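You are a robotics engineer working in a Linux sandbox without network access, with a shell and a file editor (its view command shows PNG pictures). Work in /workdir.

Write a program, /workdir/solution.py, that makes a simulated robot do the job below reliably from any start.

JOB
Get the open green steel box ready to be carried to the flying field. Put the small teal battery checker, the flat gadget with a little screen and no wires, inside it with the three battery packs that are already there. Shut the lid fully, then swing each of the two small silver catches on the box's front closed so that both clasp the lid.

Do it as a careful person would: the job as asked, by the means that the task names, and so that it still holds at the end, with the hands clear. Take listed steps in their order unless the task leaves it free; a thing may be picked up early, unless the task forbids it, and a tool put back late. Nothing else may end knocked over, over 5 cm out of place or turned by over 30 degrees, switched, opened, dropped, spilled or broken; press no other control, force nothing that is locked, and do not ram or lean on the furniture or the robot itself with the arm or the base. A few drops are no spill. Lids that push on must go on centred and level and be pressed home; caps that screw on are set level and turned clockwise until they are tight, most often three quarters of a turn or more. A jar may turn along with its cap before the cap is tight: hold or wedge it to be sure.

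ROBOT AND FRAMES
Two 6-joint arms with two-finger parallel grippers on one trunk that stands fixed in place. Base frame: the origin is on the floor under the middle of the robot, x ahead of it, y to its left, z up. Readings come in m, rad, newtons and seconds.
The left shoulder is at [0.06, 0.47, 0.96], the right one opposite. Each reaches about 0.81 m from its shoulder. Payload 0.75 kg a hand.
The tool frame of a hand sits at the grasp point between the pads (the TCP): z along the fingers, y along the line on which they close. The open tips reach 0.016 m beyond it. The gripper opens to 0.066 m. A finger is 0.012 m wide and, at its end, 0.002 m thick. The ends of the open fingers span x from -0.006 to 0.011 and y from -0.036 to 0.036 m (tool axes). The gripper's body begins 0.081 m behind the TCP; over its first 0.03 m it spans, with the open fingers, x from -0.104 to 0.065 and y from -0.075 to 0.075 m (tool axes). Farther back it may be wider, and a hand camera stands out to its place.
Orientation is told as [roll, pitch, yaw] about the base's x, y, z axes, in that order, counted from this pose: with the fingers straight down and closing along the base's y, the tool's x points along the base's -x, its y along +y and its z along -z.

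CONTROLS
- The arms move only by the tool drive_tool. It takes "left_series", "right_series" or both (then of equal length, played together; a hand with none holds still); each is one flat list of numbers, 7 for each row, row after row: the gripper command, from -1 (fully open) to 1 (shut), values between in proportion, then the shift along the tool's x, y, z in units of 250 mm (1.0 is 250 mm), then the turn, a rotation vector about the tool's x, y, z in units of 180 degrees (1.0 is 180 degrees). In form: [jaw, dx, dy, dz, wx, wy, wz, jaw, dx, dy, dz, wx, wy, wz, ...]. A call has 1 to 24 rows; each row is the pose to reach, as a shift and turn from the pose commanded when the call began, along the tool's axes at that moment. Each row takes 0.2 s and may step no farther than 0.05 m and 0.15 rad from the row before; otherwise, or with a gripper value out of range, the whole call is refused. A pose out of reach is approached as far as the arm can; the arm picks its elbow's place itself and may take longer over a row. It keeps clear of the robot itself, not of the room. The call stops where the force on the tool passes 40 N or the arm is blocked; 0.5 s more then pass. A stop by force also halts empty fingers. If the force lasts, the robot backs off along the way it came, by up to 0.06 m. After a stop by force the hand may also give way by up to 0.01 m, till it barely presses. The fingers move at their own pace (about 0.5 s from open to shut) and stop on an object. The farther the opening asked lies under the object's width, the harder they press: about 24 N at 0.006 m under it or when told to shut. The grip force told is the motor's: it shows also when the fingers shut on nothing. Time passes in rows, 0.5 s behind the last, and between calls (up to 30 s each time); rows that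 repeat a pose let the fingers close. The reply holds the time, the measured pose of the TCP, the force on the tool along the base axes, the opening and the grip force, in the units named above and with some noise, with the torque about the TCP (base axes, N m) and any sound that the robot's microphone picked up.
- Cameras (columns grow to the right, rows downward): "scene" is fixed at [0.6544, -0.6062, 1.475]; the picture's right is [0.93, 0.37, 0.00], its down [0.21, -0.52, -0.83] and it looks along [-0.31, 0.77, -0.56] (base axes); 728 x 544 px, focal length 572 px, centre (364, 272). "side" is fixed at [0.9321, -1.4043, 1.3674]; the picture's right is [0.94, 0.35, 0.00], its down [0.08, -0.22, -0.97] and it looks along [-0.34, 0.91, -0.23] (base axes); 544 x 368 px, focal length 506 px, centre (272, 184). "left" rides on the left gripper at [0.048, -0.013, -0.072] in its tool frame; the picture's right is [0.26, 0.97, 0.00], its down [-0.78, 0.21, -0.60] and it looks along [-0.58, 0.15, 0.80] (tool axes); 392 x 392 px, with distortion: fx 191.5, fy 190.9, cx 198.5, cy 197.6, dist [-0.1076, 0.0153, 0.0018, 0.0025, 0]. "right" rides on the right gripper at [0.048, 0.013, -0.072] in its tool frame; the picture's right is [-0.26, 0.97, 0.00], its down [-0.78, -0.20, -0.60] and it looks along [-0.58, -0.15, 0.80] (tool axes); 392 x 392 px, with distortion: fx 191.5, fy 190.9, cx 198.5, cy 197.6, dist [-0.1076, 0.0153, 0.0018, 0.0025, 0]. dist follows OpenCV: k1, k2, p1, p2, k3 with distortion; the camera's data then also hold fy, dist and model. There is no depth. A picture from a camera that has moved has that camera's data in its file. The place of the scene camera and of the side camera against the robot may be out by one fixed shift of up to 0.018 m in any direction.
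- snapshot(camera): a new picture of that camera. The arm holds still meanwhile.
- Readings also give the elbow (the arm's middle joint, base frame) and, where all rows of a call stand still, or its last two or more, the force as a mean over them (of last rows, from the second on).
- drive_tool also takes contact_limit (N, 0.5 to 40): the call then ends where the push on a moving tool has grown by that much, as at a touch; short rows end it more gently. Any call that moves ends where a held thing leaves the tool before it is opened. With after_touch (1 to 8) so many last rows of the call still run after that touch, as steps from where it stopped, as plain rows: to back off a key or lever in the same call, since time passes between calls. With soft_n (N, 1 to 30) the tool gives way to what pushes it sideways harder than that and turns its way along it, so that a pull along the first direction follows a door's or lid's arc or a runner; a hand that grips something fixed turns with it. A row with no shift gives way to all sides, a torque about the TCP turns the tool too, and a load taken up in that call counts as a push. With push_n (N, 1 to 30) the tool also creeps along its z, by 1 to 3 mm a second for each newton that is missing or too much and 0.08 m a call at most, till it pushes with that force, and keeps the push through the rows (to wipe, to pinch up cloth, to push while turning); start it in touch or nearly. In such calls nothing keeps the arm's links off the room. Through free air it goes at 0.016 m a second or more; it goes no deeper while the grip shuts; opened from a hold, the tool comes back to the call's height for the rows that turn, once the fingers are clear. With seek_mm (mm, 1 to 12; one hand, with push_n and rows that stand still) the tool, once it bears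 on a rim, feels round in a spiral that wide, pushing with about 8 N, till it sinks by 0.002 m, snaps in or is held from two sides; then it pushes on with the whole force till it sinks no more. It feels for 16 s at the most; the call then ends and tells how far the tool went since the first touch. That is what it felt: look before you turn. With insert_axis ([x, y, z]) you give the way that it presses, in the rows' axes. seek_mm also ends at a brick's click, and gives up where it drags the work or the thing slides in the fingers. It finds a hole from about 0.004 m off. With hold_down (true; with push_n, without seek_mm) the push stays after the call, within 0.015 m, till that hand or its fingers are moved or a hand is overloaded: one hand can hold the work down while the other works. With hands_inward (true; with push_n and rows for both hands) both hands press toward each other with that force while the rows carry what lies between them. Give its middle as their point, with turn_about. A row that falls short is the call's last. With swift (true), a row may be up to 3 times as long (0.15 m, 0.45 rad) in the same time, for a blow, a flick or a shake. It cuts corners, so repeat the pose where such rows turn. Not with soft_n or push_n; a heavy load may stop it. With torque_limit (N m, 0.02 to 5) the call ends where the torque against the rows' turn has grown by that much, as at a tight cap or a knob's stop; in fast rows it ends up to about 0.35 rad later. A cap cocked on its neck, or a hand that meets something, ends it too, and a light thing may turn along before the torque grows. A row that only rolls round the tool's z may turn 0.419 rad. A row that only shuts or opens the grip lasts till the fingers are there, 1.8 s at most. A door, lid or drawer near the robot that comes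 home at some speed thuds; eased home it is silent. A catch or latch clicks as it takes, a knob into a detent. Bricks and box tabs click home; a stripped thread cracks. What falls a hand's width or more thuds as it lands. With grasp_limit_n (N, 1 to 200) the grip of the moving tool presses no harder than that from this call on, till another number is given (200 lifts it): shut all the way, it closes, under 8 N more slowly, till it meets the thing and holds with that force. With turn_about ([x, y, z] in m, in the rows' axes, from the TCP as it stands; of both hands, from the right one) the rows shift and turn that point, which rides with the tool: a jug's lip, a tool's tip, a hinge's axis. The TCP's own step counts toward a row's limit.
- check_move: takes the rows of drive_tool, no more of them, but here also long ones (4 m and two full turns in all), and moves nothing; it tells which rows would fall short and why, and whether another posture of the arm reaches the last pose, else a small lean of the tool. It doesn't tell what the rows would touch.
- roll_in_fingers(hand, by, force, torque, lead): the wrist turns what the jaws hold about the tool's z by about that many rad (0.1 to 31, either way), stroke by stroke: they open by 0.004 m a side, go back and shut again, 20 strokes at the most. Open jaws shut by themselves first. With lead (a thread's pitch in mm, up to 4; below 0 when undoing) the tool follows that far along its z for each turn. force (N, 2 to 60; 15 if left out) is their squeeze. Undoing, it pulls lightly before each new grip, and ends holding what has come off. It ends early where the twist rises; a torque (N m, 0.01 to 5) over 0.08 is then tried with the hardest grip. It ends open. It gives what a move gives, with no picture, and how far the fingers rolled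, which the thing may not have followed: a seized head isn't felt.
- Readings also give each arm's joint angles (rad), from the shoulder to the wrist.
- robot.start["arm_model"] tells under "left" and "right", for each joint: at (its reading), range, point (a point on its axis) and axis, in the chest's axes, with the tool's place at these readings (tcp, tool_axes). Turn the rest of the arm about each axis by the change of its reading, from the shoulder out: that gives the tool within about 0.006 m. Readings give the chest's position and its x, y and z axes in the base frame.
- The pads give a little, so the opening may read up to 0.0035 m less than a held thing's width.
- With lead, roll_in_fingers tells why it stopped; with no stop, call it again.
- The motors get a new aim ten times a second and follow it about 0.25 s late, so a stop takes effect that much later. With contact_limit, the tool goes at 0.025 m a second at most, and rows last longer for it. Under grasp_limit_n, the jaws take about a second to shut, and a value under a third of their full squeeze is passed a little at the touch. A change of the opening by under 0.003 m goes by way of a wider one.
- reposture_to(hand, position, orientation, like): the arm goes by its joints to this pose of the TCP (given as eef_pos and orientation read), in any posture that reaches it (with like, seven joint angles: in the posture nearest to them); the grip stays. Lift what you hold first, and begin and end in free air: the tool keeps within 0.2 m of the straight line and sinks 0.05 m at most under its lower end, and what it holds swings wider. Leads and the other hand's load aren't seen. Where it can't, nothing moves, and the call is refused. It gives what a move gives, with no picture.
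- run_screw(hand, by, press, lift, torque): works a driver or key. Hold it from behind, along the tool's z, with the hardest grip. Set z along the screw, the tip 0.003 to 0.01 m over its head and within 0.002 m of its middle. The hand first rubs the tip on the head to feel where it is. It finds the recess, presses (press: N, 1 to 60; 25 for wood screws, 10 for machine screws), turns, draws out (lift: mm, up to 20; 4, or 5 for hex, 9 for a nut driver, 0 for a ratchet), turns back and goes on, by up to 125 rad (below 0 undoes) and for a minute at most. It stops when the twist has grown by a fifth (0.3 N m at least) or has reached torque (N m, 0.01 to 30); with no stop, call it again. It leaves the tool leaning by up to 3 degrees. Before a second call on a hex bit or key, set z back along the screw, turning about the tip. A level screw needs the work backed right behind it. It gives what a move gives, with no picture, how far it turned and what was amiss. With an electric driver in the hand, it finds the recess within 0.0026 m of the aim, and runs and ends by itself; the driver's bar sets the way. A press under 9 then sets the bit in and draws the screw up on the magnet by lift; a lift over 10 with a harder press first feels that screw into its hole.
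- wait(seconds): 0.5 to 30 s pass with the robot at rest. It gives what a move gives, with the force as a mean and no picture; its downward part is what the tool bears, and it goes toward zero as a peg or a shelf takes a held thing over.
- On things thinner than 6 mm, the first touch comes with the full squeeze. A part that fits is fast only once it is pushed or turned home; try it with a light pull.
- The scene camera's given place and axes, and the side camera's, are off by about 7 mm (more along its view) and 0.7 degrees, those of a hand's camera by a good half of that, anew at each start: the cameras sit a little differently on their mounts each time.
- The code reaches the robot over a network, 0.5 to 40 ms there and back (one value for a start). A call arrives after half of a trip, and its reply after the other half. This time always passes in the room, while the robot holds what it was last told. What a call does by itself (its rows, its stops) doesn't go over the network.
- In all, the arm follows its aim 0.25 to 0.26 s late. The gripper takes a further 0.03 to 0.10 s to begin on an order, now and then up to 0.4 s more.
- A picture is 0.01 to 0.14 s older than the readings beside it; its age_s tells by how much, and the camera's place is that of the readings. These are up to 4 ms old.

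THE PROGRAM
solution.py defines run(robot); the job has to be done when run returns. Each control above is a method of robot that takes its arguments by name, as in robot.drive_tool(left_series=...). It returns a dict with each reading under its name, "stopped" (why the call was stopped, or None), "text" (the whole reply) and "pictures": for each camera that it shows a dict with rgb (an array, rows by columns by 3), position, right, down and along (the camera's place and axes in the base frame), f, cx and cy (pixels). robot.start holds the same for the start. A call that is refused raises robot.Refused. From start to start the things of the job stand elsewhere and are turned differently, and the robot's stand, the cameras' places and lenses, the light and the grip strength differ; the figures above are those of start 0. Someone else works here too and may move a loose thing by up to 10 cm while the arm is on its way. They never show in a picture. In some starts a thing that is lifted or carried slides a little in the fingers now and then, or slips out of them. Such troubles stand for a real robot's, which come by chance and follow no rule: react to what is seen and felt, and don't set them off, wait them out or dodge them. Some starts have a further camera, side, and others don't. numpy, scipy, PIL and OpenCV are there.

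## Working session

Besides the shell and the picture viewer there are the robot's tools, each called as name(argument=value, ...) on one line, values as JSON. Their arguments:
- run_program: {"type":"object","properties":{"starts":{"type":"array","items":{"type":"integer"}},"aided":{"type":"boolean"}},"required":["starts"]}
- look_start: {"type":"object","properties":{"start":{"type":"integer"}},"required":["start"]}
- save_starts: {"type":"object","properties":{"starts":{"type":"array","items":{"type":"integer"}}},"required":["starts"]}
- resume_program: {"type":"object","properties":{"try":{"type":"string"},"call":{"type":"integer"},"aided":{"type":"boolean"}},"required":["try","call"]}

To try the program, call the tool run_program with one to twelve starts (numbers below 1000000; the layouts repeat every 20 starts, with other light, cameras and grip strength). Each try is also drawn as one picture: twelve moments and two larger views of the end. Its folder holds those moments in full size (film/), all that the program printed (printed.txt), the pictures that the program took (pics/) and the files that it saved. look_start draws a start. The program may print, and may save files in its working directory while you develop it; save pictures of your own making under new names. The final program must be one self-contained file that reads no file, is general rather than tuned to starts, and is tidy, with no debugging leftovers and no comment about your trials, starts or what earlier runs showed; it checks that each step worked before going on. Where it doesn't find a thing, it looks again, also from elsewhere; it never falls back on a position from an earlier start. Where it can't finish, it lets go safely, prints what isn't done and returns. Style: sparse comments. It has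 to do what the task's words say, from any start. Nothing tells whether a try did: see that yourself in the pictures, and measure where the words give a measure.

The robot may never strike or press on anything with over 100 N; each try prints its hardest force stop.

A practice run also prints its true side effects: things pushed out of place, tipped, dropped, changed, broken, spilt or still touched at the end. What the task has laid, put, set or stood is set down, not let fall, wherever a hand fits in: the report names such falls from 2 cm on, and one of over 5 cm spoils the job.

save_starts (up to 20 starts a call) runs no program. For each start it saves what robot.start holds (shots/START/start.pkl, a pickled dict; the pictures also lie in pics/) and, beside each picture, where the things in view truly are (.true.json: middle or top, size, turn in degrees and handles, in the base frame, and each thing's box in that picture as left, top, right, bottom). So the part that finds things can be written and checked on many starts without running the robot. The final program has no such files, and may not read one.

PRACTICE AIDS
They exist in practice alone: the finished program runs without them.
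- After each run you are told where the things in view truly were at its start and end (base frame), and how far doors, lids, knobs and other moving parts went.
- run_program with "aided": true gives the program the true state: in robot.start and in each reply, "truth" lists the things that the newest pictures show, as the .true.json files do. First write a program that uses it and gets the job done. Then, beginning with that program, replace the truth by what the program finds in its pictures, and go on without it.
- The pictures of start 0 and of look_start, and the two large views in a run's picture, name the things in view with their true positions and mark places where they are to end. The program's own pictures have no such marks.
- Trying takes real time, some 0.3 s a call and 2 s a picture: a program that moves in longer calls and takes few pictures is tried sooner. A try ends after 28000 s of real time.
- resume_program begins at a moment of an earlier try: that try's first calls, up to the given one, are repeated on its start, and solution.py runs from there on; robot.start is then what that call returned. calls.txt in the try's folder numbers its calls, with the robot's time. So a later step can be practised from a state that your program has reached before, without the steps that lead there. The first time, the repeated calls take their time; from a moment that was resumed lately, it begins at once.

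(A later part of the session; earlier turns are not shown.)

View /workdir/v/s.png

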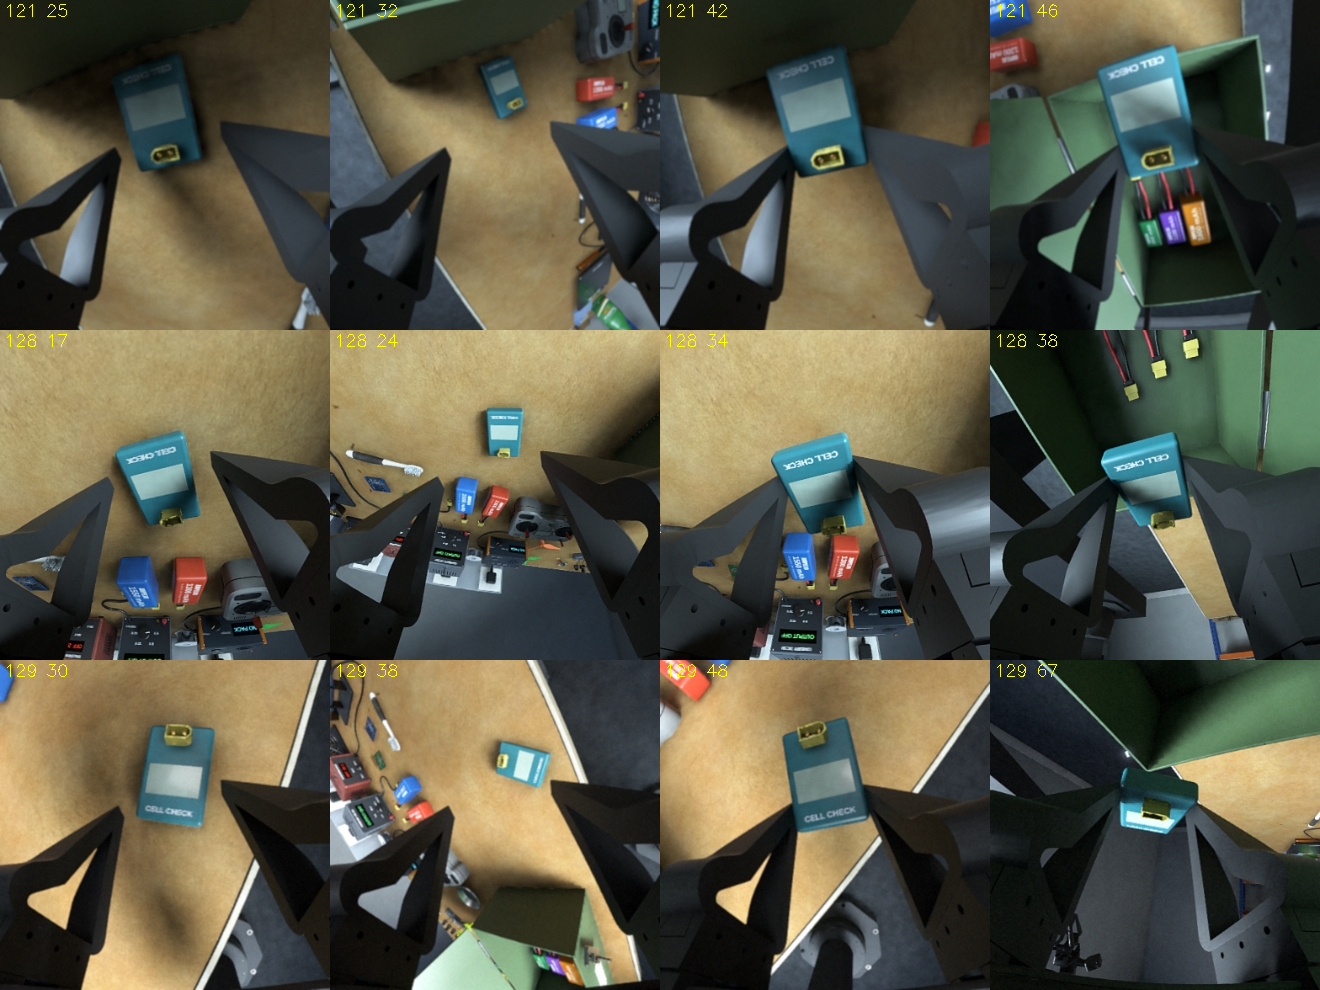

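run_program(starts=[130,131,132,133,134,135,136,137,138,139])

```text
start 130: the program ran to its end; ended at 183 s after 68 calls; force stops 0; side effects: none; picture: runs/045_start130/film.png
truly, at the start (base frame, m): battery checker middle [0.501, -0.341, 0.761], turned 50.0 degrees; battery safety box middle [0.445, 0.005, 0.805], turned -91.0 degrees; safety box lid middle [0.563, 0.003, 0.952], turned to 105.0 degrees (shut 0.0, open 105.0); left box catch middle [0.348, 0.1, 0.823], turned to 60.0 degrees (shut 0.0, open 60.0); right box catch middle [0.344, -0.086, 0.823], turned to 60.0 degrees (shut 0.0, open 60.0); battery pack middle [0.43, 0.078, 0.77], turned -90.0 degrees; orange pack's plug middle [0.429, -0.043, 0.757], turned 180.0 degrees; red battery wire middle [0.424, 0.002, 0.761]; battery pack middle [0.471, 0.083, 0.765], turned -91.0 degrees; black battery wire middle [0.434, 0.002, 0.761]
truly, at the end (base frame, m): battery checker middle [0.439, -0.1, 0.764], turned -1.0 degrees; battery safety box middle [0.445, 0.006, 0.805], turned -92.0 degrees; safety box lid middle [0.442, 0.006, 0.862], turned to -0.0 degrees (shut 0.0, open 105.0); left box catch middle [0.348, 0.103, 0.827], turned to 0.0 degrees (shut 0.0, open 60.0); right box catch middle [0.343, -0.086, 0.827], turned to -0.0 degrees (shut 0.0, open 60.0)
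truly, parts that move: safety box lid turns from 0 (shut) to 105 (open) degrees: 105 at the start, -0 to 105 on the way, -0 at the end; left box catch turns from 0 (shut) to 60 (open) degrees: 60 at the start, -0 to 60 on the way, 0 at the end; right box catch turns from 0 (shut) to 60 (open) degrees: 60 at the start, -0 to 60 on the way, -0 at the end; pitch stick turns from -25 (shut) to 25 (open) degrees: 0 at the start, 0 to 0 on the way, 0 at the end; pitch stick gimbal turns from -22 (shut) to 22 (open) degrees: -0 at the start, -0 to -0 on the way, -0 at the end; throttle stick turns from -25 (shut) to 25 (open) degrees: -25 at the start, -25 to -25 on the way, -25 at the end; throttle stick gimbal turns from -22 (shut) to 22 (open) degrees: -0 at the start, -0 to -0 on the way, -0 at the end
The checker is in the box; lid and catches are shut.

start 131: the program ran to its end; ended at 167 s after 70 calls; force stops 0; side effects: none; picture: runs/045_start131/film.png
truly, at the start (base frame, m): battery checker middle [0.422, -0.558, 0.761], turned 125.0 degrees; battery safety box middle [0.363, -0.142, 0.805], turned -92.0 degrees; safety box lid middle [0.481, -0.146, 0.952], turned to 105.0 degrees (shut 0.0, open 105.0); left box catch middle [0.267, -0.045, 0.823], turned to 60.0 degrees (shut 0.0, open 60.0); right box catch middle [0.26, -0.232, 0.823], turned to 60.0 degrees (shut 0.0, open 60.0)
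truly, at the end (base frame, m): battery checker middle [0.361, -0.245, 0.764], turned 178.0 degrees; battery safety box middle [0.363, -0.143, 0.805], turned -92.0 degrees; safety box lid middle [0.36, -0.142, 0.862], turned to -0.0 degrees (shut 0.0, open 105.0); left box catch middle [0.267, -0.045, 0.827], turned to 0.0 degrees (shut 0.0, open 60.0); right box catch middle [0.26, -0.234, 0.827], turned to 0.0 degrees (shut 0.0, open 60.0)
truly, parts that move: safety box lid turns from 0 (shut) to 105 (open) degrees: 105 at the start, -0 to 105 on the way, -0 at the end; left box catch turns from 0 (shut) to 60 (open) degrees: 60 at the start, -0 to 60 on the way, 0 at the end; right box catch turns from 0 (shut) to 60 (open) degrees: 60 at the start, -0 to 60 on the way, 0 at the end; radio power switch turns from -18 (shut) to 18 (open) degrees: -18 at the start, -18 to -18 on the way, -18 at the end; pitch stick gimbal turns from -22 (shut) to 22 (open) degrees: -0 at the start, -0 to -0 on the way, -0 at the end; throttle stick turns from -25 (shut) to 25 (open) degrees: -25 at the start, -25 to -25 on the way, -25 at the end; throttle stick gimbal turns from -22 (shut) to 22 (open) degrees: -0 at the start, -0 to -0 on the way, -0 at the end; pitch stick turns from -25 (shut) to 25 (open) degrees: 0 at the start, 0 to 0 on the way, 0 at the end
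Trouble: the checker is not where it was.
The checker is in the box; lid and catches are shut.

start 132: the program ran to its end; ended at 170 s after 69 calls; force stops 0; side effects: none; picture: runs/045_start132/film.png
truly, at the start (base frame, m): battery checker middle [0.463, -0.26, 0.761], turned 171.0 degrees; battery safety box middle [0.424, 0.05, 0.805], turned -93.0 degrees; safety box lid middle [0.542, 0.044, 0.952], turned to 105.0 degrees (shut 0.0, open 105.0); left box catch middle [0.329, 0.148, 0.823], turned to 60.0 degrees (shut 0.0, open 60.0); right box catch middle [0.32, -0.038, 0.823], turned to 60.0 degrees (shut 0.0, open 60.0); battery pack middle [0.411, 0.124, 0.77], turned -92.0 degrees; red battery wire middle [0.403, 0.047, 0.761]; black battery wire middle [0.413, 0.047, 0.761]; orange pack's plug middle [0.407, 0.003, 0.757], turned 178.0 degrees; battery pack middle [0.452, 0.128, 0.765], turned -93.0 degrees; red battery wire middle [0.443, 0.06, 0.761]; black battery wire middle [0.454, 0.06, 0.761]; purple pack's plug middle [0.446, 0.016, 0.757], turned 177.0 degrees
truly, at the end (base frame, m): battery checker middle [0.418, -0.056, 0.764], turned -2.0 degrees; battery safety box middle [0.425, 0.049, 0.805], turned -92.0 degrees; safety box lid middle [0.422, 0.05, 0.862], turned to -0.0 degrees (shut 0.0, open 105.0); left box catch middle [0.329, 0.147, 0.827], turned to 0.0 degrees (shut 0.0, open 60.0); right box catch middle [0.322, -0.042, 0.827], turned to -0.0 degrees (shut 0.0, open 60.0)
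truly, parts that move: safety box lid turns from 0 (shut) to 105 (open) degrees: 105 at the start, -0 to 105 on the way, -0 at the end; left box catch turns from 0 (shut) to 60 (open) degrees: 60 at the start, -0 to 60 on the way, 0 at the end; right box catch turns from 0 (shut) to 60 (open) degrees: 60 at the start, -0 to 60 on the way, -0 at the end; pitch stick turns from -25 (shut) to 25 (open) degrees: 0 at the start, 0 to 0 on the way, 0 at the end; pitch stick gimbal turns from -22 (shut) to 22 (open) degrees: -0 at the start, -0 to -0 on the way, -0 at the end; radio power switch turns from -18 (shut) to 18 (open) degrees: -18 at the start, -18 to -18 on the way, -18 at the end; throttle stick turns from -25 (shut) to 25 (open) degrees: -25 at the start, -25 to -25 on the way, -25 at the end; throttle stick gimbal turns from -22 (shut) to 22 (open) degrees: -0 at the start, -0 to -0 on the way, -0 at the end
The checker is in the box; lid and catches are shut.

start 133: the program ran to its end; ended at 227 s after 90 calls; force stops 0; side effects: none; picture: runs/045_start133/film.png
truly, at the start (base frame, m): battery checker middle [0.615, -0.11, 0.761], turned 133.0 degrees; battery safety box middle [0.436, 0.205, 0.805], turned -47.0 degrees; safety box lid middle [0.521, 0.286, 0.952], turned to 105.0 degrees (shut 0.0, open 105.0); left box catch middle [0.299, 0.204, 0.823], turned to 60.0 degrees (shut 0.0, open 60.0); right box catch middle [0.428, 0.069, 0.823], turned to 60.0 degrees (shut 0.0, open 60.0); battery pack middle [0.373, 0.246, 0.77], turned -45.0 degrees; battery pack middle [0.399, 0.279, 0.765], turned -47.0 degrees; battery pack middle [0.424, 0.311, 0.765], turned -48.0 degrees; red battery wire middle [0.442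, 0.226, 0.761]; black battery wire middle [0.449, 0.233, 0.761]; red battery wire middle [0.423, 0.188, 0.761]; red battery wire middle [0.463, 0.262, 0.761]; black battery wire middle [0.431, 0.195, 0.761]; black battery wire middle [0.47, 0.269, 0.761]
truly, at the end (base frame, m): battery checker middle [0.509, 0.13, 0.764], turned -137.0 degrees; battery safety box middle [0.435, 0.205, 0.805], turned -47.0 degrees; safety box lid middle [0.433, 0.203, 0.862], turned to -0.0 degrees (shut 0.0, open 105.0); left box catch middle [0.298, 0.205, 0.827], turned to 0.0 degrees (shut 0.0, open 60.0); right box catch middle [0.428, 0.068, 0.827], turned to -0.0 degrees (shut 0.0, open 60.0); yellow propeller middle [0.38, 0.606, 0.784], turned -45.0 degrees; rear right motor middle [0.391, 0.601, 0.772], turned to -0.0 degrees (shut 0.0, open 360.0); drone's battery socket middle [0.353, 0.69, 0.791], turned 106.0 degrees; pink propeller middle [0.508, 0.551, 0.784], turned -45.0 degrees; front battery strap middle [0.47, 0.656, 0.796], turned to 0.0 degrees (shut -20.0, open 20.0); battery pack middle [0.424, 0.312, 0.765], turned -48.0 degrees; front right motor middle [0.519, 0.562, 0.772], turned to -0.0 degrees (shut 0.0, open 360.0); battery pack middle [0.398, 0.279, 0.765], turned -47.0 degrees; rear battery strap middle [0.444, 0.686, 0.786], turned to 0.0 degrees (shut -20.0, open 20.0); battery pack middle [0.373, 0.247, 0.77], turned -46.0 degrees
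truly, parts that move: safety box lid turns from 0 (shut) to 105 (open) degrees: 105 at the start, -0 to 105 on the way, -0 at the end; left box catch turns from 0 (shut) to 60 (open) degrees: 60 at the start, -0 to 60 on the way, 0 at the end; right box catch turns from 0 (shut) to 60 (open) degrees: 60 at the start, -0 to 60 on the way, -0 at the end; rear right motor turns from 0 (shut) to 360 (open) degrees: -0 at the start, -0 to -0 on the way, -0 at the end; front battery strap turns from -20 (shut) to 20 (open) degrees: 0 at the start, 0 to 0 on the way, 0 at the end; front right motor turns from 0 (shut) to 360 (open) degrees: -0 at the start, -0 to -0 on the way, -0 at the end; rear battery strap turns from -20 (shut) to 20 (open) degrees: 0 at the start, 0 to 0 on the way, 0 at the end; radio power switch turns from -18 (shut) to 18 (open) degrees: -18 at the start, -18 to -18 on the way, -18 at the end
Trouble: the checker is not where it was.
The checker is in the box; lid and catches are shut.

start 134: the program ran to its end; ended at 238 s after 91 calls; force stops 0; side effects: none; picture: runs/045_start134/film.png
truly, at the start (base frame, m): battery checker middle [0.66, -0.136, 0.761], turned 153.0 degrees; battery safety box middle [0.472, 0.078, 0.805], turned -51.0 degrees; safety box lid middle [0.563, 0.154, 0.952], turned to 105.0 degrees (shut 0.0, open 105.0); left box catch middle [0.336, 0.087, 0.823], turned to 60.0 degrees (shut 0.0, open 60.0); right box catch middle [0.454, -0.057, 0.823], turned to 60.0 degrees (shut 0.0, open 60.0); battery pack middle [0.412, 0.124, 0.77], turned -49.0 degrees; battery pack middle [0.44, 0.155, 0.765], turned -51.0 degrees; battery pack middle [0.468, 0.185, 0.765], turned -52.0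 degrees; red battery wire middle [0.458, 0.062, 0.761]
truly, at the end (base frame, m): battery checker middle [0.536, -0.003, 0.764], turned -141.0 degrees; battery safety box middle [0.47, 0.08, 0.805], turned -51.0 degrees; safety box lid middle [0.468, 0.078, 0.862], turned to -0.0 degrees (shut 0.0, open 105.0); left box catch middle [0.333, 0.091, 0.827], turned to 0.0 degrees (shut 0.0, open 60.0); right box catch middle [0.452, -0.056, 0.827], turned to 0.0 degrees (shut 0.0, open 60.0); yellow propeller middle [0.38, 0.535, 0.784], turned -45.0 degrees; rear right motor middle [0.391, 0.53, 0.772], turned to -0.0 degrees (shut 0.0, open 360.0); drone's battery socket middle [0.353, 0.62, 0.791], turned 106.0 degrees; front battery strap middle [0.47, 0.585, 0.796], turned to 0.0 degrees (shut -20.0, open 20.0); rear battery strap middle [0.444, 0.615, 0.786], turned to 0.0 degrees (shut -20.0, open 20.0); pink propeller middle [0.508, 0.48, 0.784], turned -45.0 degrees; front right motor middle [0.519, 0.492, 0.772], turned to -0.0 degrees (shut 0.0, open 360.0); carton lid middle [0.261, 0.758, 0.844], turned to -0.0 degrees (shut 0.0, open 150.0); racing drone middle [0.459, 0.602, 0.782], turned 73.0 degrees; purple propeller middle [0.453, 0.694, 0.784], turned -45.0 degrees
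truly, parts that move: safety box lid turns from 0 (shut) to 105 (open) degrees: 105 at the start, -0 to 105 on the way, -0 at the end; left box catch turns from 0 (shut) to 60 (open) degrees: 60 at the start, -0 to 60 on the way, 0 at the end; right box catch turns from 0 (shut) to 60 (open) degrees: 60 at the start, -0 to 60 on the way, 0 at the end; rear right motor turns from 0 (shut) to 360 (open) degrees: -0 at the start, -0 to -0 on the way, -0 at the end; front battery strap turns from -20 (shut) to 20 (open) degrees: 0 at the start, 0 to 0 on the way, 0 at the end; rear battery strap turns from -20 (shut) to 20 (open) degrees: 0 at the start, 0 to 0 on the way, 0 at the end; front right motor turns from 0 (shut) to 360 (open) degrees: -0 at the start, -0 to -0 on the way, -0 at the end; carton lid turns from 0 (shut) to 150 (open) degrees: -0 at the start, -0 to -0 on the way, -0 at the end
The checker is in the box; lid and catches are shut.

start 135: the program ran to its end; ended at 189 s after 71 calls; force stops 0; side effects: none; picture: runs/045_start135/film.png
truly, at the start (base frame, m): battery checker middle [0.506, -0.173, 0.761], turned -132.0 degrees; battery safety box middle [0.406, 0.06, 0.805], turned -84.0 degrees; safety box lid middle [0.523, 0.072, 0.952], turned to 105.0 degrees (shut 0.0, open 105.0); left box catch middle [0.297, 0.142, 0.823], turned to 60.0 degrees (shut 0.0, open 60.0); right box catch middle [0.317, -0.043, 0.823], turned to 60.0 degrees (shut 0.0, open 60.0); battery pack middle [0.382, 0.131, 0.77], turned -83.0 degrees; battery pack middle [0.422, 0.141, 0.765], turned -84.0 degrees; battery pack middle [0.462, 0.151, 0.765], turned -85.0 degrees; red battery wire middle [0.386, 0.054, 0.761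]; black battery wire middle [0.396, 0.055, 0.761]; orange pack's plug middle [0.396, 0.011, 0.757], turned -173.0 degrees; red battery wire middle [0.424, 0.073, 0.761]; black battery wire middle [0.434, 0.074, 0.761]; red battery wire middle [0.462, 0.088, 0.761]; black battery wire middle [0.472, 0.089, 0.761]; purple pack's plug middle [0.433, 0.03, 0.757], turned -174.0 degrees
truly, at the end (base frame, m): battery checker middle [0.416, -0.042, 0.764], turned -3.0 degrees; battery safety box middle [0.405, 0.058, 0.805], turned -84.0 degrees; safety box lid middle [0.402, 0.058, 0.862], turned to -0.0 degrees (shut 0.0, open 105.0); left box catch middle [0.296, 0.141, 0.827], turned to 0.0 degrees (shut 0.0, open 60.0); right box catch middle [0.317, -0.047, 0.827], turned to 0.0 degrees (shut 0.0, open 60.0)
truly, parts that move: safety box lid turns from 0 (shut) to 105 (open) degrees: 105 at the start, -0 to 105 on the way, -0 at the end; left box catch turns from 0 (shut) to 60 (open) degrees: 60 at the start, -0 to 60 on the way, 0 at the end; right box catch turns from 0 (shut) to 60 (open) degrees: 60 at the start, -0 to 60 on the way, 0 at the end; pitch stick turns from -25 (shut) to 25 (open) degrees: 0 at the start, 0 to 0 on the way, 0 at the end; pitch stick gimbal turns from -22 (shut) to 22 (open) degrees: -0 at the start, -0 to -0 on the way, -0 at the end; throttle stick turns from -25 (shut) to 25 (open) degrees: -25 at the start, -25 to -25 on the way, -25 at the end; throttle stick gimbal turns from -22 (shut) to 22 (open) degrees: -0 at the start, -0 to -0 on the way, -0 at the end
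The checker is in the box; lid and catches are shut.

start 136: the program ran to its end; ended at 224 s after 88 calls; force stops 0; side effects: none; picture: runs/045_start136/film.png
truly, at the start (base frame, m): battery checker middle [0.605, -0.074, 0.761], turned -161.0 degrees; battery safety box middle [0.467, 0.078, 0.805], turned -45.0 degrees; safety box lid middle [0.55, 0.161, 0.952], turned to 105.0 degrees (shut 0.0, open 105.0); left box catch middle [0.331, 0.073, 0.823], turned to 60.0 degrees (shut 0.0, open 60.0); right box catch middle [0.462, -0.058, 0.823], turned to 60.0 degrees (shut 0.0, open 60.0); battery pack middle [0.403, 0.117, 0.77], turned -44.0 degrees; battery pack middle [0.428, 0.151, 0.765], turned -45.0 degrees; battery pack middle [0.453, 0.184, 0.765], turned -46.0 degrees; red battery wire middle [0.455, 0.06, 0.761]; black battery wire middle [0.462, 0.068, 0.761]; red battery wire middle [0.472, 0.099, 0.761]; black battery wire middle [0.479, 0.106, 0.761]
truly, at the end (base frame, m): battery checker middle [0.542, 0.0, 0.764], turned -135.0 degrees; battery safety box middle [0.466, 0.078, 0.805], turned -45.0 degrees; safety box lid middle [0.464, 0.076, 0.862], turned to -0.0 degrees (shut 0.0, open 105.0); left box catch middle [0.329, 0.075, 0.827], turned to 0.0 degrees (shut 0.0, open 60.0); right box catch middle [0.462, -0.059, 0.827], turned to -0.0 degrees (shut 0.0, open 60.0); yellow propeller middle [0.38, 0.535, 0.784], turned -45.0 degrees; rear right motor middle [0.391, 0.53, 0.772], turned to -0.0 degrees (shut 0.0, open 360.0); front battery strap middle [0.47, 0.585, 0.796], turned to 0.0 degrees (shut -20.0, open 20.0); rear battery strap middle [0.444, 0.615, 0.786], turned to 0.0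 degrees (shut -20.0, open 20.0); pink propeller middle [0.508, 0.48, 0.784], turned -45.0 degrees; front right motor middle [0.519, 0.492, 0.772], turned to -0.0 degrees (shut 0.0, open 360.0); carton lid middle [0.261, 0.758, 0.844], turned to -0.0 degrees (shut 0.0, open 150.0); racing drone middle [0.459, 0.602, 0.782], turned 73.0 degrees; purple propeller middle [0.453, 0.694, 0.784], turned -45.0 degrees
truly, parts that move: safety box lid turns from 0 (shut) to 105 (open) degrees: 105 at the start, -0 to 105 on the way, -0 at the end; left box catch turns from 0 (shut) to 60 (open) degrees: 60 at the start, -0 to 60 on the way, 0 at the end; right box catch turns from 0 (shut) to 60 (open) degrees: 60 at the start, -0 to 60 on the way, -0 at the end; rear right motor turns from 0 (shut) to 360 (open) degrees: -0 at the start, -0 to -0 on the way, -0 at the end; carton lid turns from 0 (shut) to 150 (open) degrees: -0 at the start, -0 to -0 on the way, -0 at the end; throttle stick turns from -25 (shut) to 25 (open) degrees: -25 at the start, -25 to -25 on the way, -25 at the end; radio power switch turns from -18 (shut) to 18 (open) degrees: -18 at the start, -18 to -18 on the way, -18 at the end; front battery strap turns from -20 (shut) to 20 (open) degrees: 0 at the start, 0 to 0 on the way, 0 at the end
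The checker is in the box; lid and catches are shut.

start 137: the program ran to its end; ended at 209 s after 86 calls; force stops 0; side effects: none; picture: runs/045_start137/film.png
truly, at the start (base frame, m): battery checker middle [0.626, -0.186, 0.761], turned 124.0 degrees; battery safety box middle [0.416, 0.098, 0.805], turned -42.0 degrees; safety box lid middle [0.495, 0.186, 0.952], turned to 105.0 degrees (shut 0.0, open 105.0); left box catch middle [0.281, 0.086, 0.823], turned to 60.0 degrees (shut 0.0, open 60.0); right box catch middle [0.419, -0.038, 0.823], turned to 60.0 degrees (shut 0.0, open 60.0); battery pack middle [0.351, 0.134, 0.77], turned -41.0 degrees; battery pack middle [0.374, 0.169, 0.765], turned -42.0 degrees; battery pack middle [0.397, 0.203, 0.765], turned -43.0 degrees; red battery wire middle [0.421, 0.12, 0.761]; black battery wire middle [0.428, 0.127, 0.761]; red battery wire middle [0.439, 0.157, 0.761]; black battery wire middle [0.412, 0.088, 0.761]; black battery wire middle [0.446, 0.164, 0.761]; red battery wire middle [0.405, 0.08, 0.761]; purple pack's plug middle [0.457, 0.094, 0.757], turned -132.0 degrees; green pack's plug middle [0.475, 0.131, 0.757], turned -133.0 degrees
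truly, at the end (base frame, m): battery checker middle [0.489, 0.027, 0.764], turned -133.0 degrees; battery safety box middle [0.414, 0.1, 0.805], turned -43.0 degrees; safety box lid middle [0.412, 0.098, 0.862], turned to -0.0 degrees (shut 0.0, open 105.0); left box catch middle [0.277, 0.091, 0.827], turned to 0.0 degrees (shut 0.0, open 60.0); right box catch middle [0.416, -0.037, 0.827], turned to -0.0 degrees (shut 0.0, open 60.0); yellow propeller middle [0.45, 0.535, 0.784], turned -45.0 degrees; rear right motor middle [0.462, 0.53, 0.772], turned to -0.0 degrees (shut 0.0, open 360.0); carton lid middle [0.332, 0.758, 0.844], turned to -0.0 degrees (shut 0.0, open 150.0); front battery strap middle [0.541, 0.585, 0.796], turned to 0.0 degrees (shut -20.0, open 20.0); rear battery strap middle [0.515, 0.615, 0.786], turned to 0.0 degrees (shut -20.0, open 20.0); pink propeller middle [0.579, 0.48, 0.784], turned -45.0 degrees; racing drone middle [0.53, 0.602, 0.782], turned 73.0 degrees
truly, parts that move: safety box lid turns from 0 (shut) to 105 (open) degrees: 105 at the start, -0 to 105 on the way, -0 at the end; left box catch turns from 0 (shut) to 60 (open) degrees: 60 at the start, -0 to 60 on the way, 0 at the end; right box catch turns from 0 (shut) to 60 (open) degrees: 60 at the start, -0 to 60 on the way, -0 at the end; rear right motor turns from 0 (shut) to 360 (open) degrees: -0 at the start, -0 to -0 on the way, -0 at the end; carton lid turns from 0 (shut) to 150 (open) degrees: -0 at the start, -0 to -0 on the way, -0 at the end; front battery strap turns from -20 (shut) to 20 (open) degrees: 0 at the start, 0 to 0 on the way, 0 at the end; rear battery strap turns from -20 (shut) to 20 (open) degrees: 0 at the start, 0 to 0 on the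 way, 0 at the end; throttle stick turns from -25 (shut) to 25 (open) degrees: -25 at the start, -25 to -25 on the way, -25 at the end
The checker is in the box; lid and catches are shut.

start 138: the program ran to its end; ended at 178 s after 73 calls; force stops 0; side effects: none; picture: runs/045_start138/film.png
truly, at the start (base frame, m): battery checker middle [0.483, -0.316, 0.761], turned 133.0 degrees; battery safety box middle [0.433, 0.034, 0.805], turned -86.0 degrees; safety box lid middle [0.551, 0.043, 0.952], turned to 105.0 degrees (shut 0.0, open 105.0); left box catch middle [0.327, 0.119, 0.823], turned to 60.0 degrees (shut 0.0, open 60.0); right box catch middle [0.341, -0.067, 0.823], turned to 60.0 degrees (shut 0.0, open 60.0); battery pack middle [0.41, 0.105, 0.77], turned -84.0 degrees; red battery wire middle [0.413, 0.029, 0.761]; black battery wire middle [0.423, 0.03, 0.761]; battery pack middle [0.451, 0.115, 0.765], turned -86.0 degrees; red battery wire middle [0.451, 0.047, 0.761]; black battery wire middle [0.461, 0.047, 0.761]; orange pack's plug middle [0.422, -0.015, 0.757], turned -175.0 degrees; battery pack middle [0.491, 0.124, 0.765], turned -87.0 degrees; purple pack's plug middle [0.46, 0.003, 0.757], turned -175.0 degrees
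truly, at the end (base frame, m): battery checker middle [0.436, -0.071, 0.764], turned 5.0 degrees; battery safety box middle [0.432, 0.034, 0.805], turned -86.0 degrees; safety box lid middle [0.43, 0.034, 0.862], turned to -0.0 degrees (shut 0.0, open 105.0); left box catch middle [0.326, 0.12, 0.827], turned to 0.0 degrees (shut 0.0, open 60.0); right box catch middle [0.34, -0.068, 0.827], turned to 0.0 degrees (shut 0.0, open 60.0)
truly, parts that move: safety box lid turns from 0 (shut) to 105 (open) degrees: 105 at the start, -0 to 105 on the way, -0 at the end; left box catch turns from 0 (shut) to 60 (open) degrees: 60 at the start, -0 to 60 on the way, 0 at the end; right box catch turns from 0 (shut) to 60 (open) degrees: 60 at the start, -0 to 60 on the way, 0 at the end; pitch stick turns from -25 (shut) to 25 (open) degrees: 0 at the start, 0 to 0 on the way, 0 at the end; pitch stick gimbal turns from -22 (shut) to 22 (open) degrees: -0 at the start, -0 to -0 on the way, -0 at the end; radio power switch turns from -18 (shut) to 18 (open) degrees: -18 at the start, -18 to -18 on the way, -18 at the end; throttle stick turns from -25 (shut) to 25 (open) degrees: -25 at the start, -25 to -25 on the way, -25 at the end; throttle stick gimbal turns from -22 (shut) to 22 (open) degrees: -0 at the start, -0 to -0 on the way, -0 at the end
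The checker is in the box; lid and catches are shut.

start 139: the program ran to its end; ended at 242 s after 98 calls; force stops 0; side effects: none; picture: runs/045_start139/film.png
truly, at the start (base frame, m): battery checker middle [0.613, -0.187, 0.761], turned -87.0 degrees; battery safety box middle [0.411, 0.129, 0.805], turned -51.0 degrees; safety box lid middle [0.503, 0.203, 0.952], turned to 105.0 degrees (shut 0.0, open 105.0); left box catch middle [0.275, 0.14, 0.823], turned to 60.0 degrees (shut 0.0, open 60.0); right box catch middle [0.392, -0.005, 0.823], turned to 60.0 degrees (shut 0.0, open 60.0); battery pack middle [0.352, 0.176, 0.77], turned -50.0 degrees; battery pack middle [0.38, 0.206, 0.765], turned -51.0 degrees; battery pack middle [0.408, 0.236, 0.765], turned -52.0 degrees; red battery wire middle [0.418, 0.15, 0.761]; red battery wire middle [0.397, 0.113, 0.761]; black battery wire middle [0.405, 0.12, 0.761]; black battery wire middle [0.427, 0.156, 0.761]; red battery wire middle [0.443, 0.184, 0.761]; black battery wire middle [0.451, 0.19, 0.761]; purple pack's plug middle [0.45, 0.119, 0.757], turned -141.0 degrees; orange pack's plug middle [0.429, 0.083, 0.757], turned -140.0 degrees
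truly, at the end (base frame, m): battery checker middle [0.476, 0.047, 0.764], turned 39.0 degrees; battery safety box middle [0.41, 0.13, 0.805], turned -52.0 degrees; safety box lid middle [0.408, 0.129, 0.862], turned to -0.0 degrees (shut 0.0, open 105.0); left box catch middle [0.273, 0.143, 0.827], turned to 0.0 degrees (shut 0.0, open 60.0); right box catch middle [0.39, -0.005, 0.827], turned to 0.0 degrees (shut 0.0, open 60.0); yellow propeller middle [0.344, 0.57, 0.784], turned -45.0 degrees; rear right motor middle [0.356, 0.565, 0.772], turned to -0.0 degrees (shut 0.0, open 360.0); front battery strap middle [0.435, 0.621, 0.796], turned to 0.0 degrees (shut -20.0, open 20.0); pink propeller middle [0.472, 0.516, 0.784], turned -45.0 degrees; drone's battery socket middle [0.318, 0.655, 0.791], turned 106.0 degrees; front right motor middle [0.484, 0.527, 0.772], turned to -0.0 degrees (shut 0.0, open 360.0); rear battery strap middle [0.409, 0.65, 0.786], turned to 0.0 degrees (shut -20.0, open 20.0); racing drone middle [0.424, 0.638, 0.782], turned 73.0 degrees; neon aerial holder middle [0.549, 0.433, 0.782], turned 70.0 degrees
truly, parts that move: safety box lid turns from 0 (shut) to 105 (open) degrees: 105 at the start, -0 to 105 on the way, -0 at the end; left box catch turns from 0 (shut) to 60 (open) degrees: 60 at the start, -0 to 60 on the way, 0 at the end; right box catch turns from 0 (shut) to 60 (open) degrees: 60 at the start, -0 to 60 on the way, 0 at the end; rear right motor turns from 0 (shut) to 360 (open) degrees: -0 at the start, -0 to -0 on the way, -0 at the end; front battery strap turns from -20 (shut) to 20 (open) degrees: 0 at the start, 0 to 0 on the way, 0 at the end; front right motor turns from 0 (shut) to 360 (open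) degrees: -0 at the start, -0 to -0 on the way, -0 at the end; rear battery strap turns from -20 (shut) to 20 (open) degrees: 0 at the start, 0 to 0 on the way, 0 at the end; pitch stick turns from -25 (shut) to 25 (open) degrees: 0 at the start, 0 to 0 on the way, 0 at the end
Trouble: the checker has left the fingers.
The checker is in the box; lid and catches are shut.
```

```bash
cd /workdir && cmp solution.py dev/final_v3.py && cmp solution.py runs/045_start139/solution.py && echo "same as tried" ; grep -n "open(\|pickle\|truth\|note\|TODO\|print(" solution.py; echo; grep -n "#" solution.py | cut -c1-150; python3 - <<'E'
import ast,re,collections
s=open('solution.py').read();t=ast.parse(s);words=collections.Counter(re.findall(r'\w+',s))
names={n.name for n in ast.walk(t) if isinstance(n,(ast.FunctionDef,ast.ClassDef))}|{n.id for n in ast.walk(t) if isinstance(n,ast.Name) and isinstance(n.ctx,ast.Store)}|{n.attr for n in ast.walk(t) if isinstance(n,ast.Attribute) and isinstance(n.ctx,ast.Store)}
print('used once:',[n for n in names if words[n]<2]);print('longest',max(map(len,s.split('\n'))),'trailing',sum(l!=l.rstrip() for l in s.split('\n')))
for f in ast.walk(t):
    if isinstance(f,ast.FunctionDef):
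        st={n.id for n in ast.walk(f) if isinstance(n,ast.Name) and isinstance(n.ctx,ast.Store)}|{a.arg for a in f.args.args};ld={n.id for n in ast.walk(f) if isinstance(n,ast.Name) and isinstance(n.ctx,ast.Load)}
        if st-ld-{'_','self'}: print(f.name,st-ld-{'_','self'})
import cv2,glob,numpy as np
ims=[]
for r in (120,125,131,135,138,139):
    f=sorted(glob.glob(f'runs/04[45]_start{r}/pics/*.png'))[-1];im=cv2.imread(f);cv2.putText(im,str(r),(4,16),0,.55,(0,255,255),1);ims.append(im)
cv2.imwrite('v/s.png',np.vstack([np.hstack(ims[:3]),np.hstack(ims[3:])]))
E
```

```text
same as tried
1520:                print(f"Trouble: {trouble}.")
1548:    print(f"Not done: {'; '.join(undone)}." if undone else "The checker is in the box; lid and catches are shut.")

11:BENCH = 0.75  # usual bench height, the first guess for the searches
26:# ---------------------------------------------------------------- geometry
126:# -------------------------------------------------------------- kinematics
184:# ------------------------------------------------------------------ vision
186:GREY = np.array([0.87, 1, 1.13])  # the usual tint of floor, walls and robot
218:        self.box = None  # the box's pose in the camera's frame, once it is known
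410:# ------------------------------------------------------------------ things
411:# Box frame: origin under its middle, x to the right along its front, y toward the hinge.
412:# Checker frame: origin in the middle of its body, x along its length, z through its screen.
515:# ---------------------------------------------------------------- the hand
518:# Cross-sections of a finger in the tool frame: z, x from and to, y from and to (outward from its pad).
570:# ------------------------------------------------------------- calibration
579:        self.x = np.r_[np.zeros(28), 1.2, 0, BENCH, -np.pi / 2]  # the box is out of reach until it is seen
624:# --------------------------------------------------------------- obstacles
658:# ------------------------------------------------------------------ motion
661:STRETCHED = 0.9  # elbow angle under which joint friction can read as a push of 40 N
917:# ------------------------------------------------------------------- plans
1115:# --------------------------------------------------------------------- job
1156:    # The box
1239:    # The checker
1443:    # The lid and the catches
used once: ['run']
longest 120 trailing 0
box_shape {'z'}
```

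View /workdir/v/s.png

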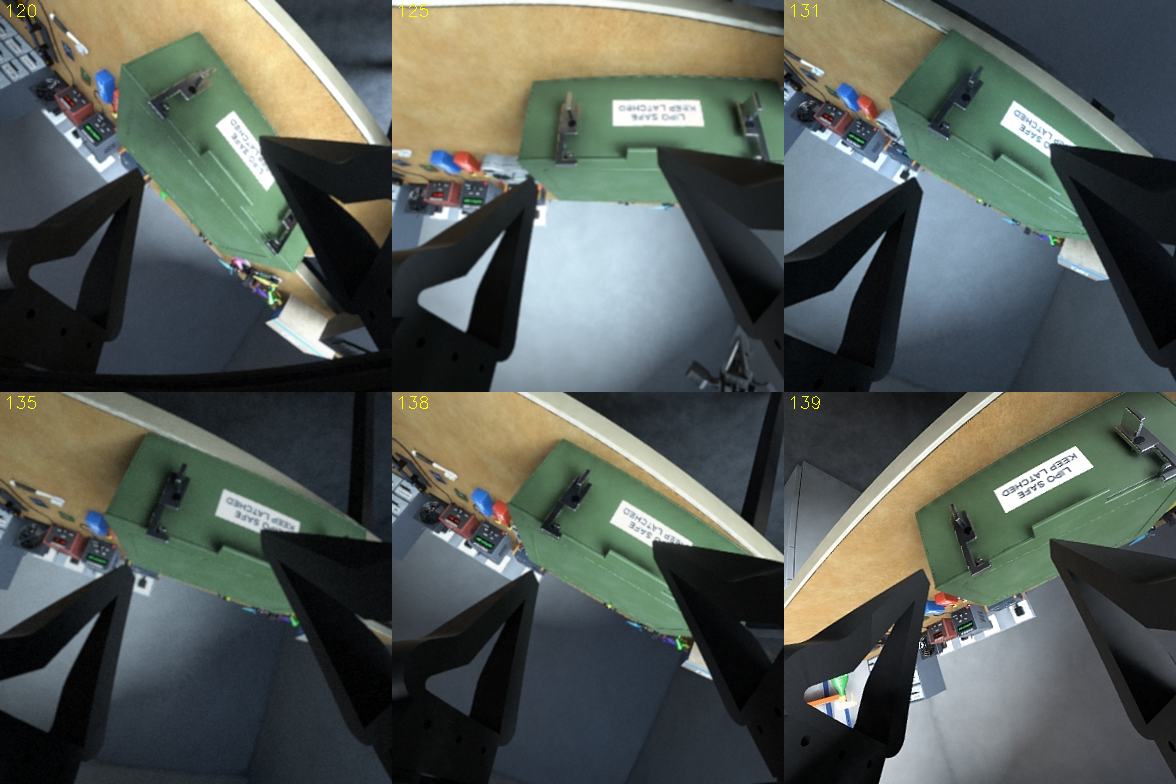

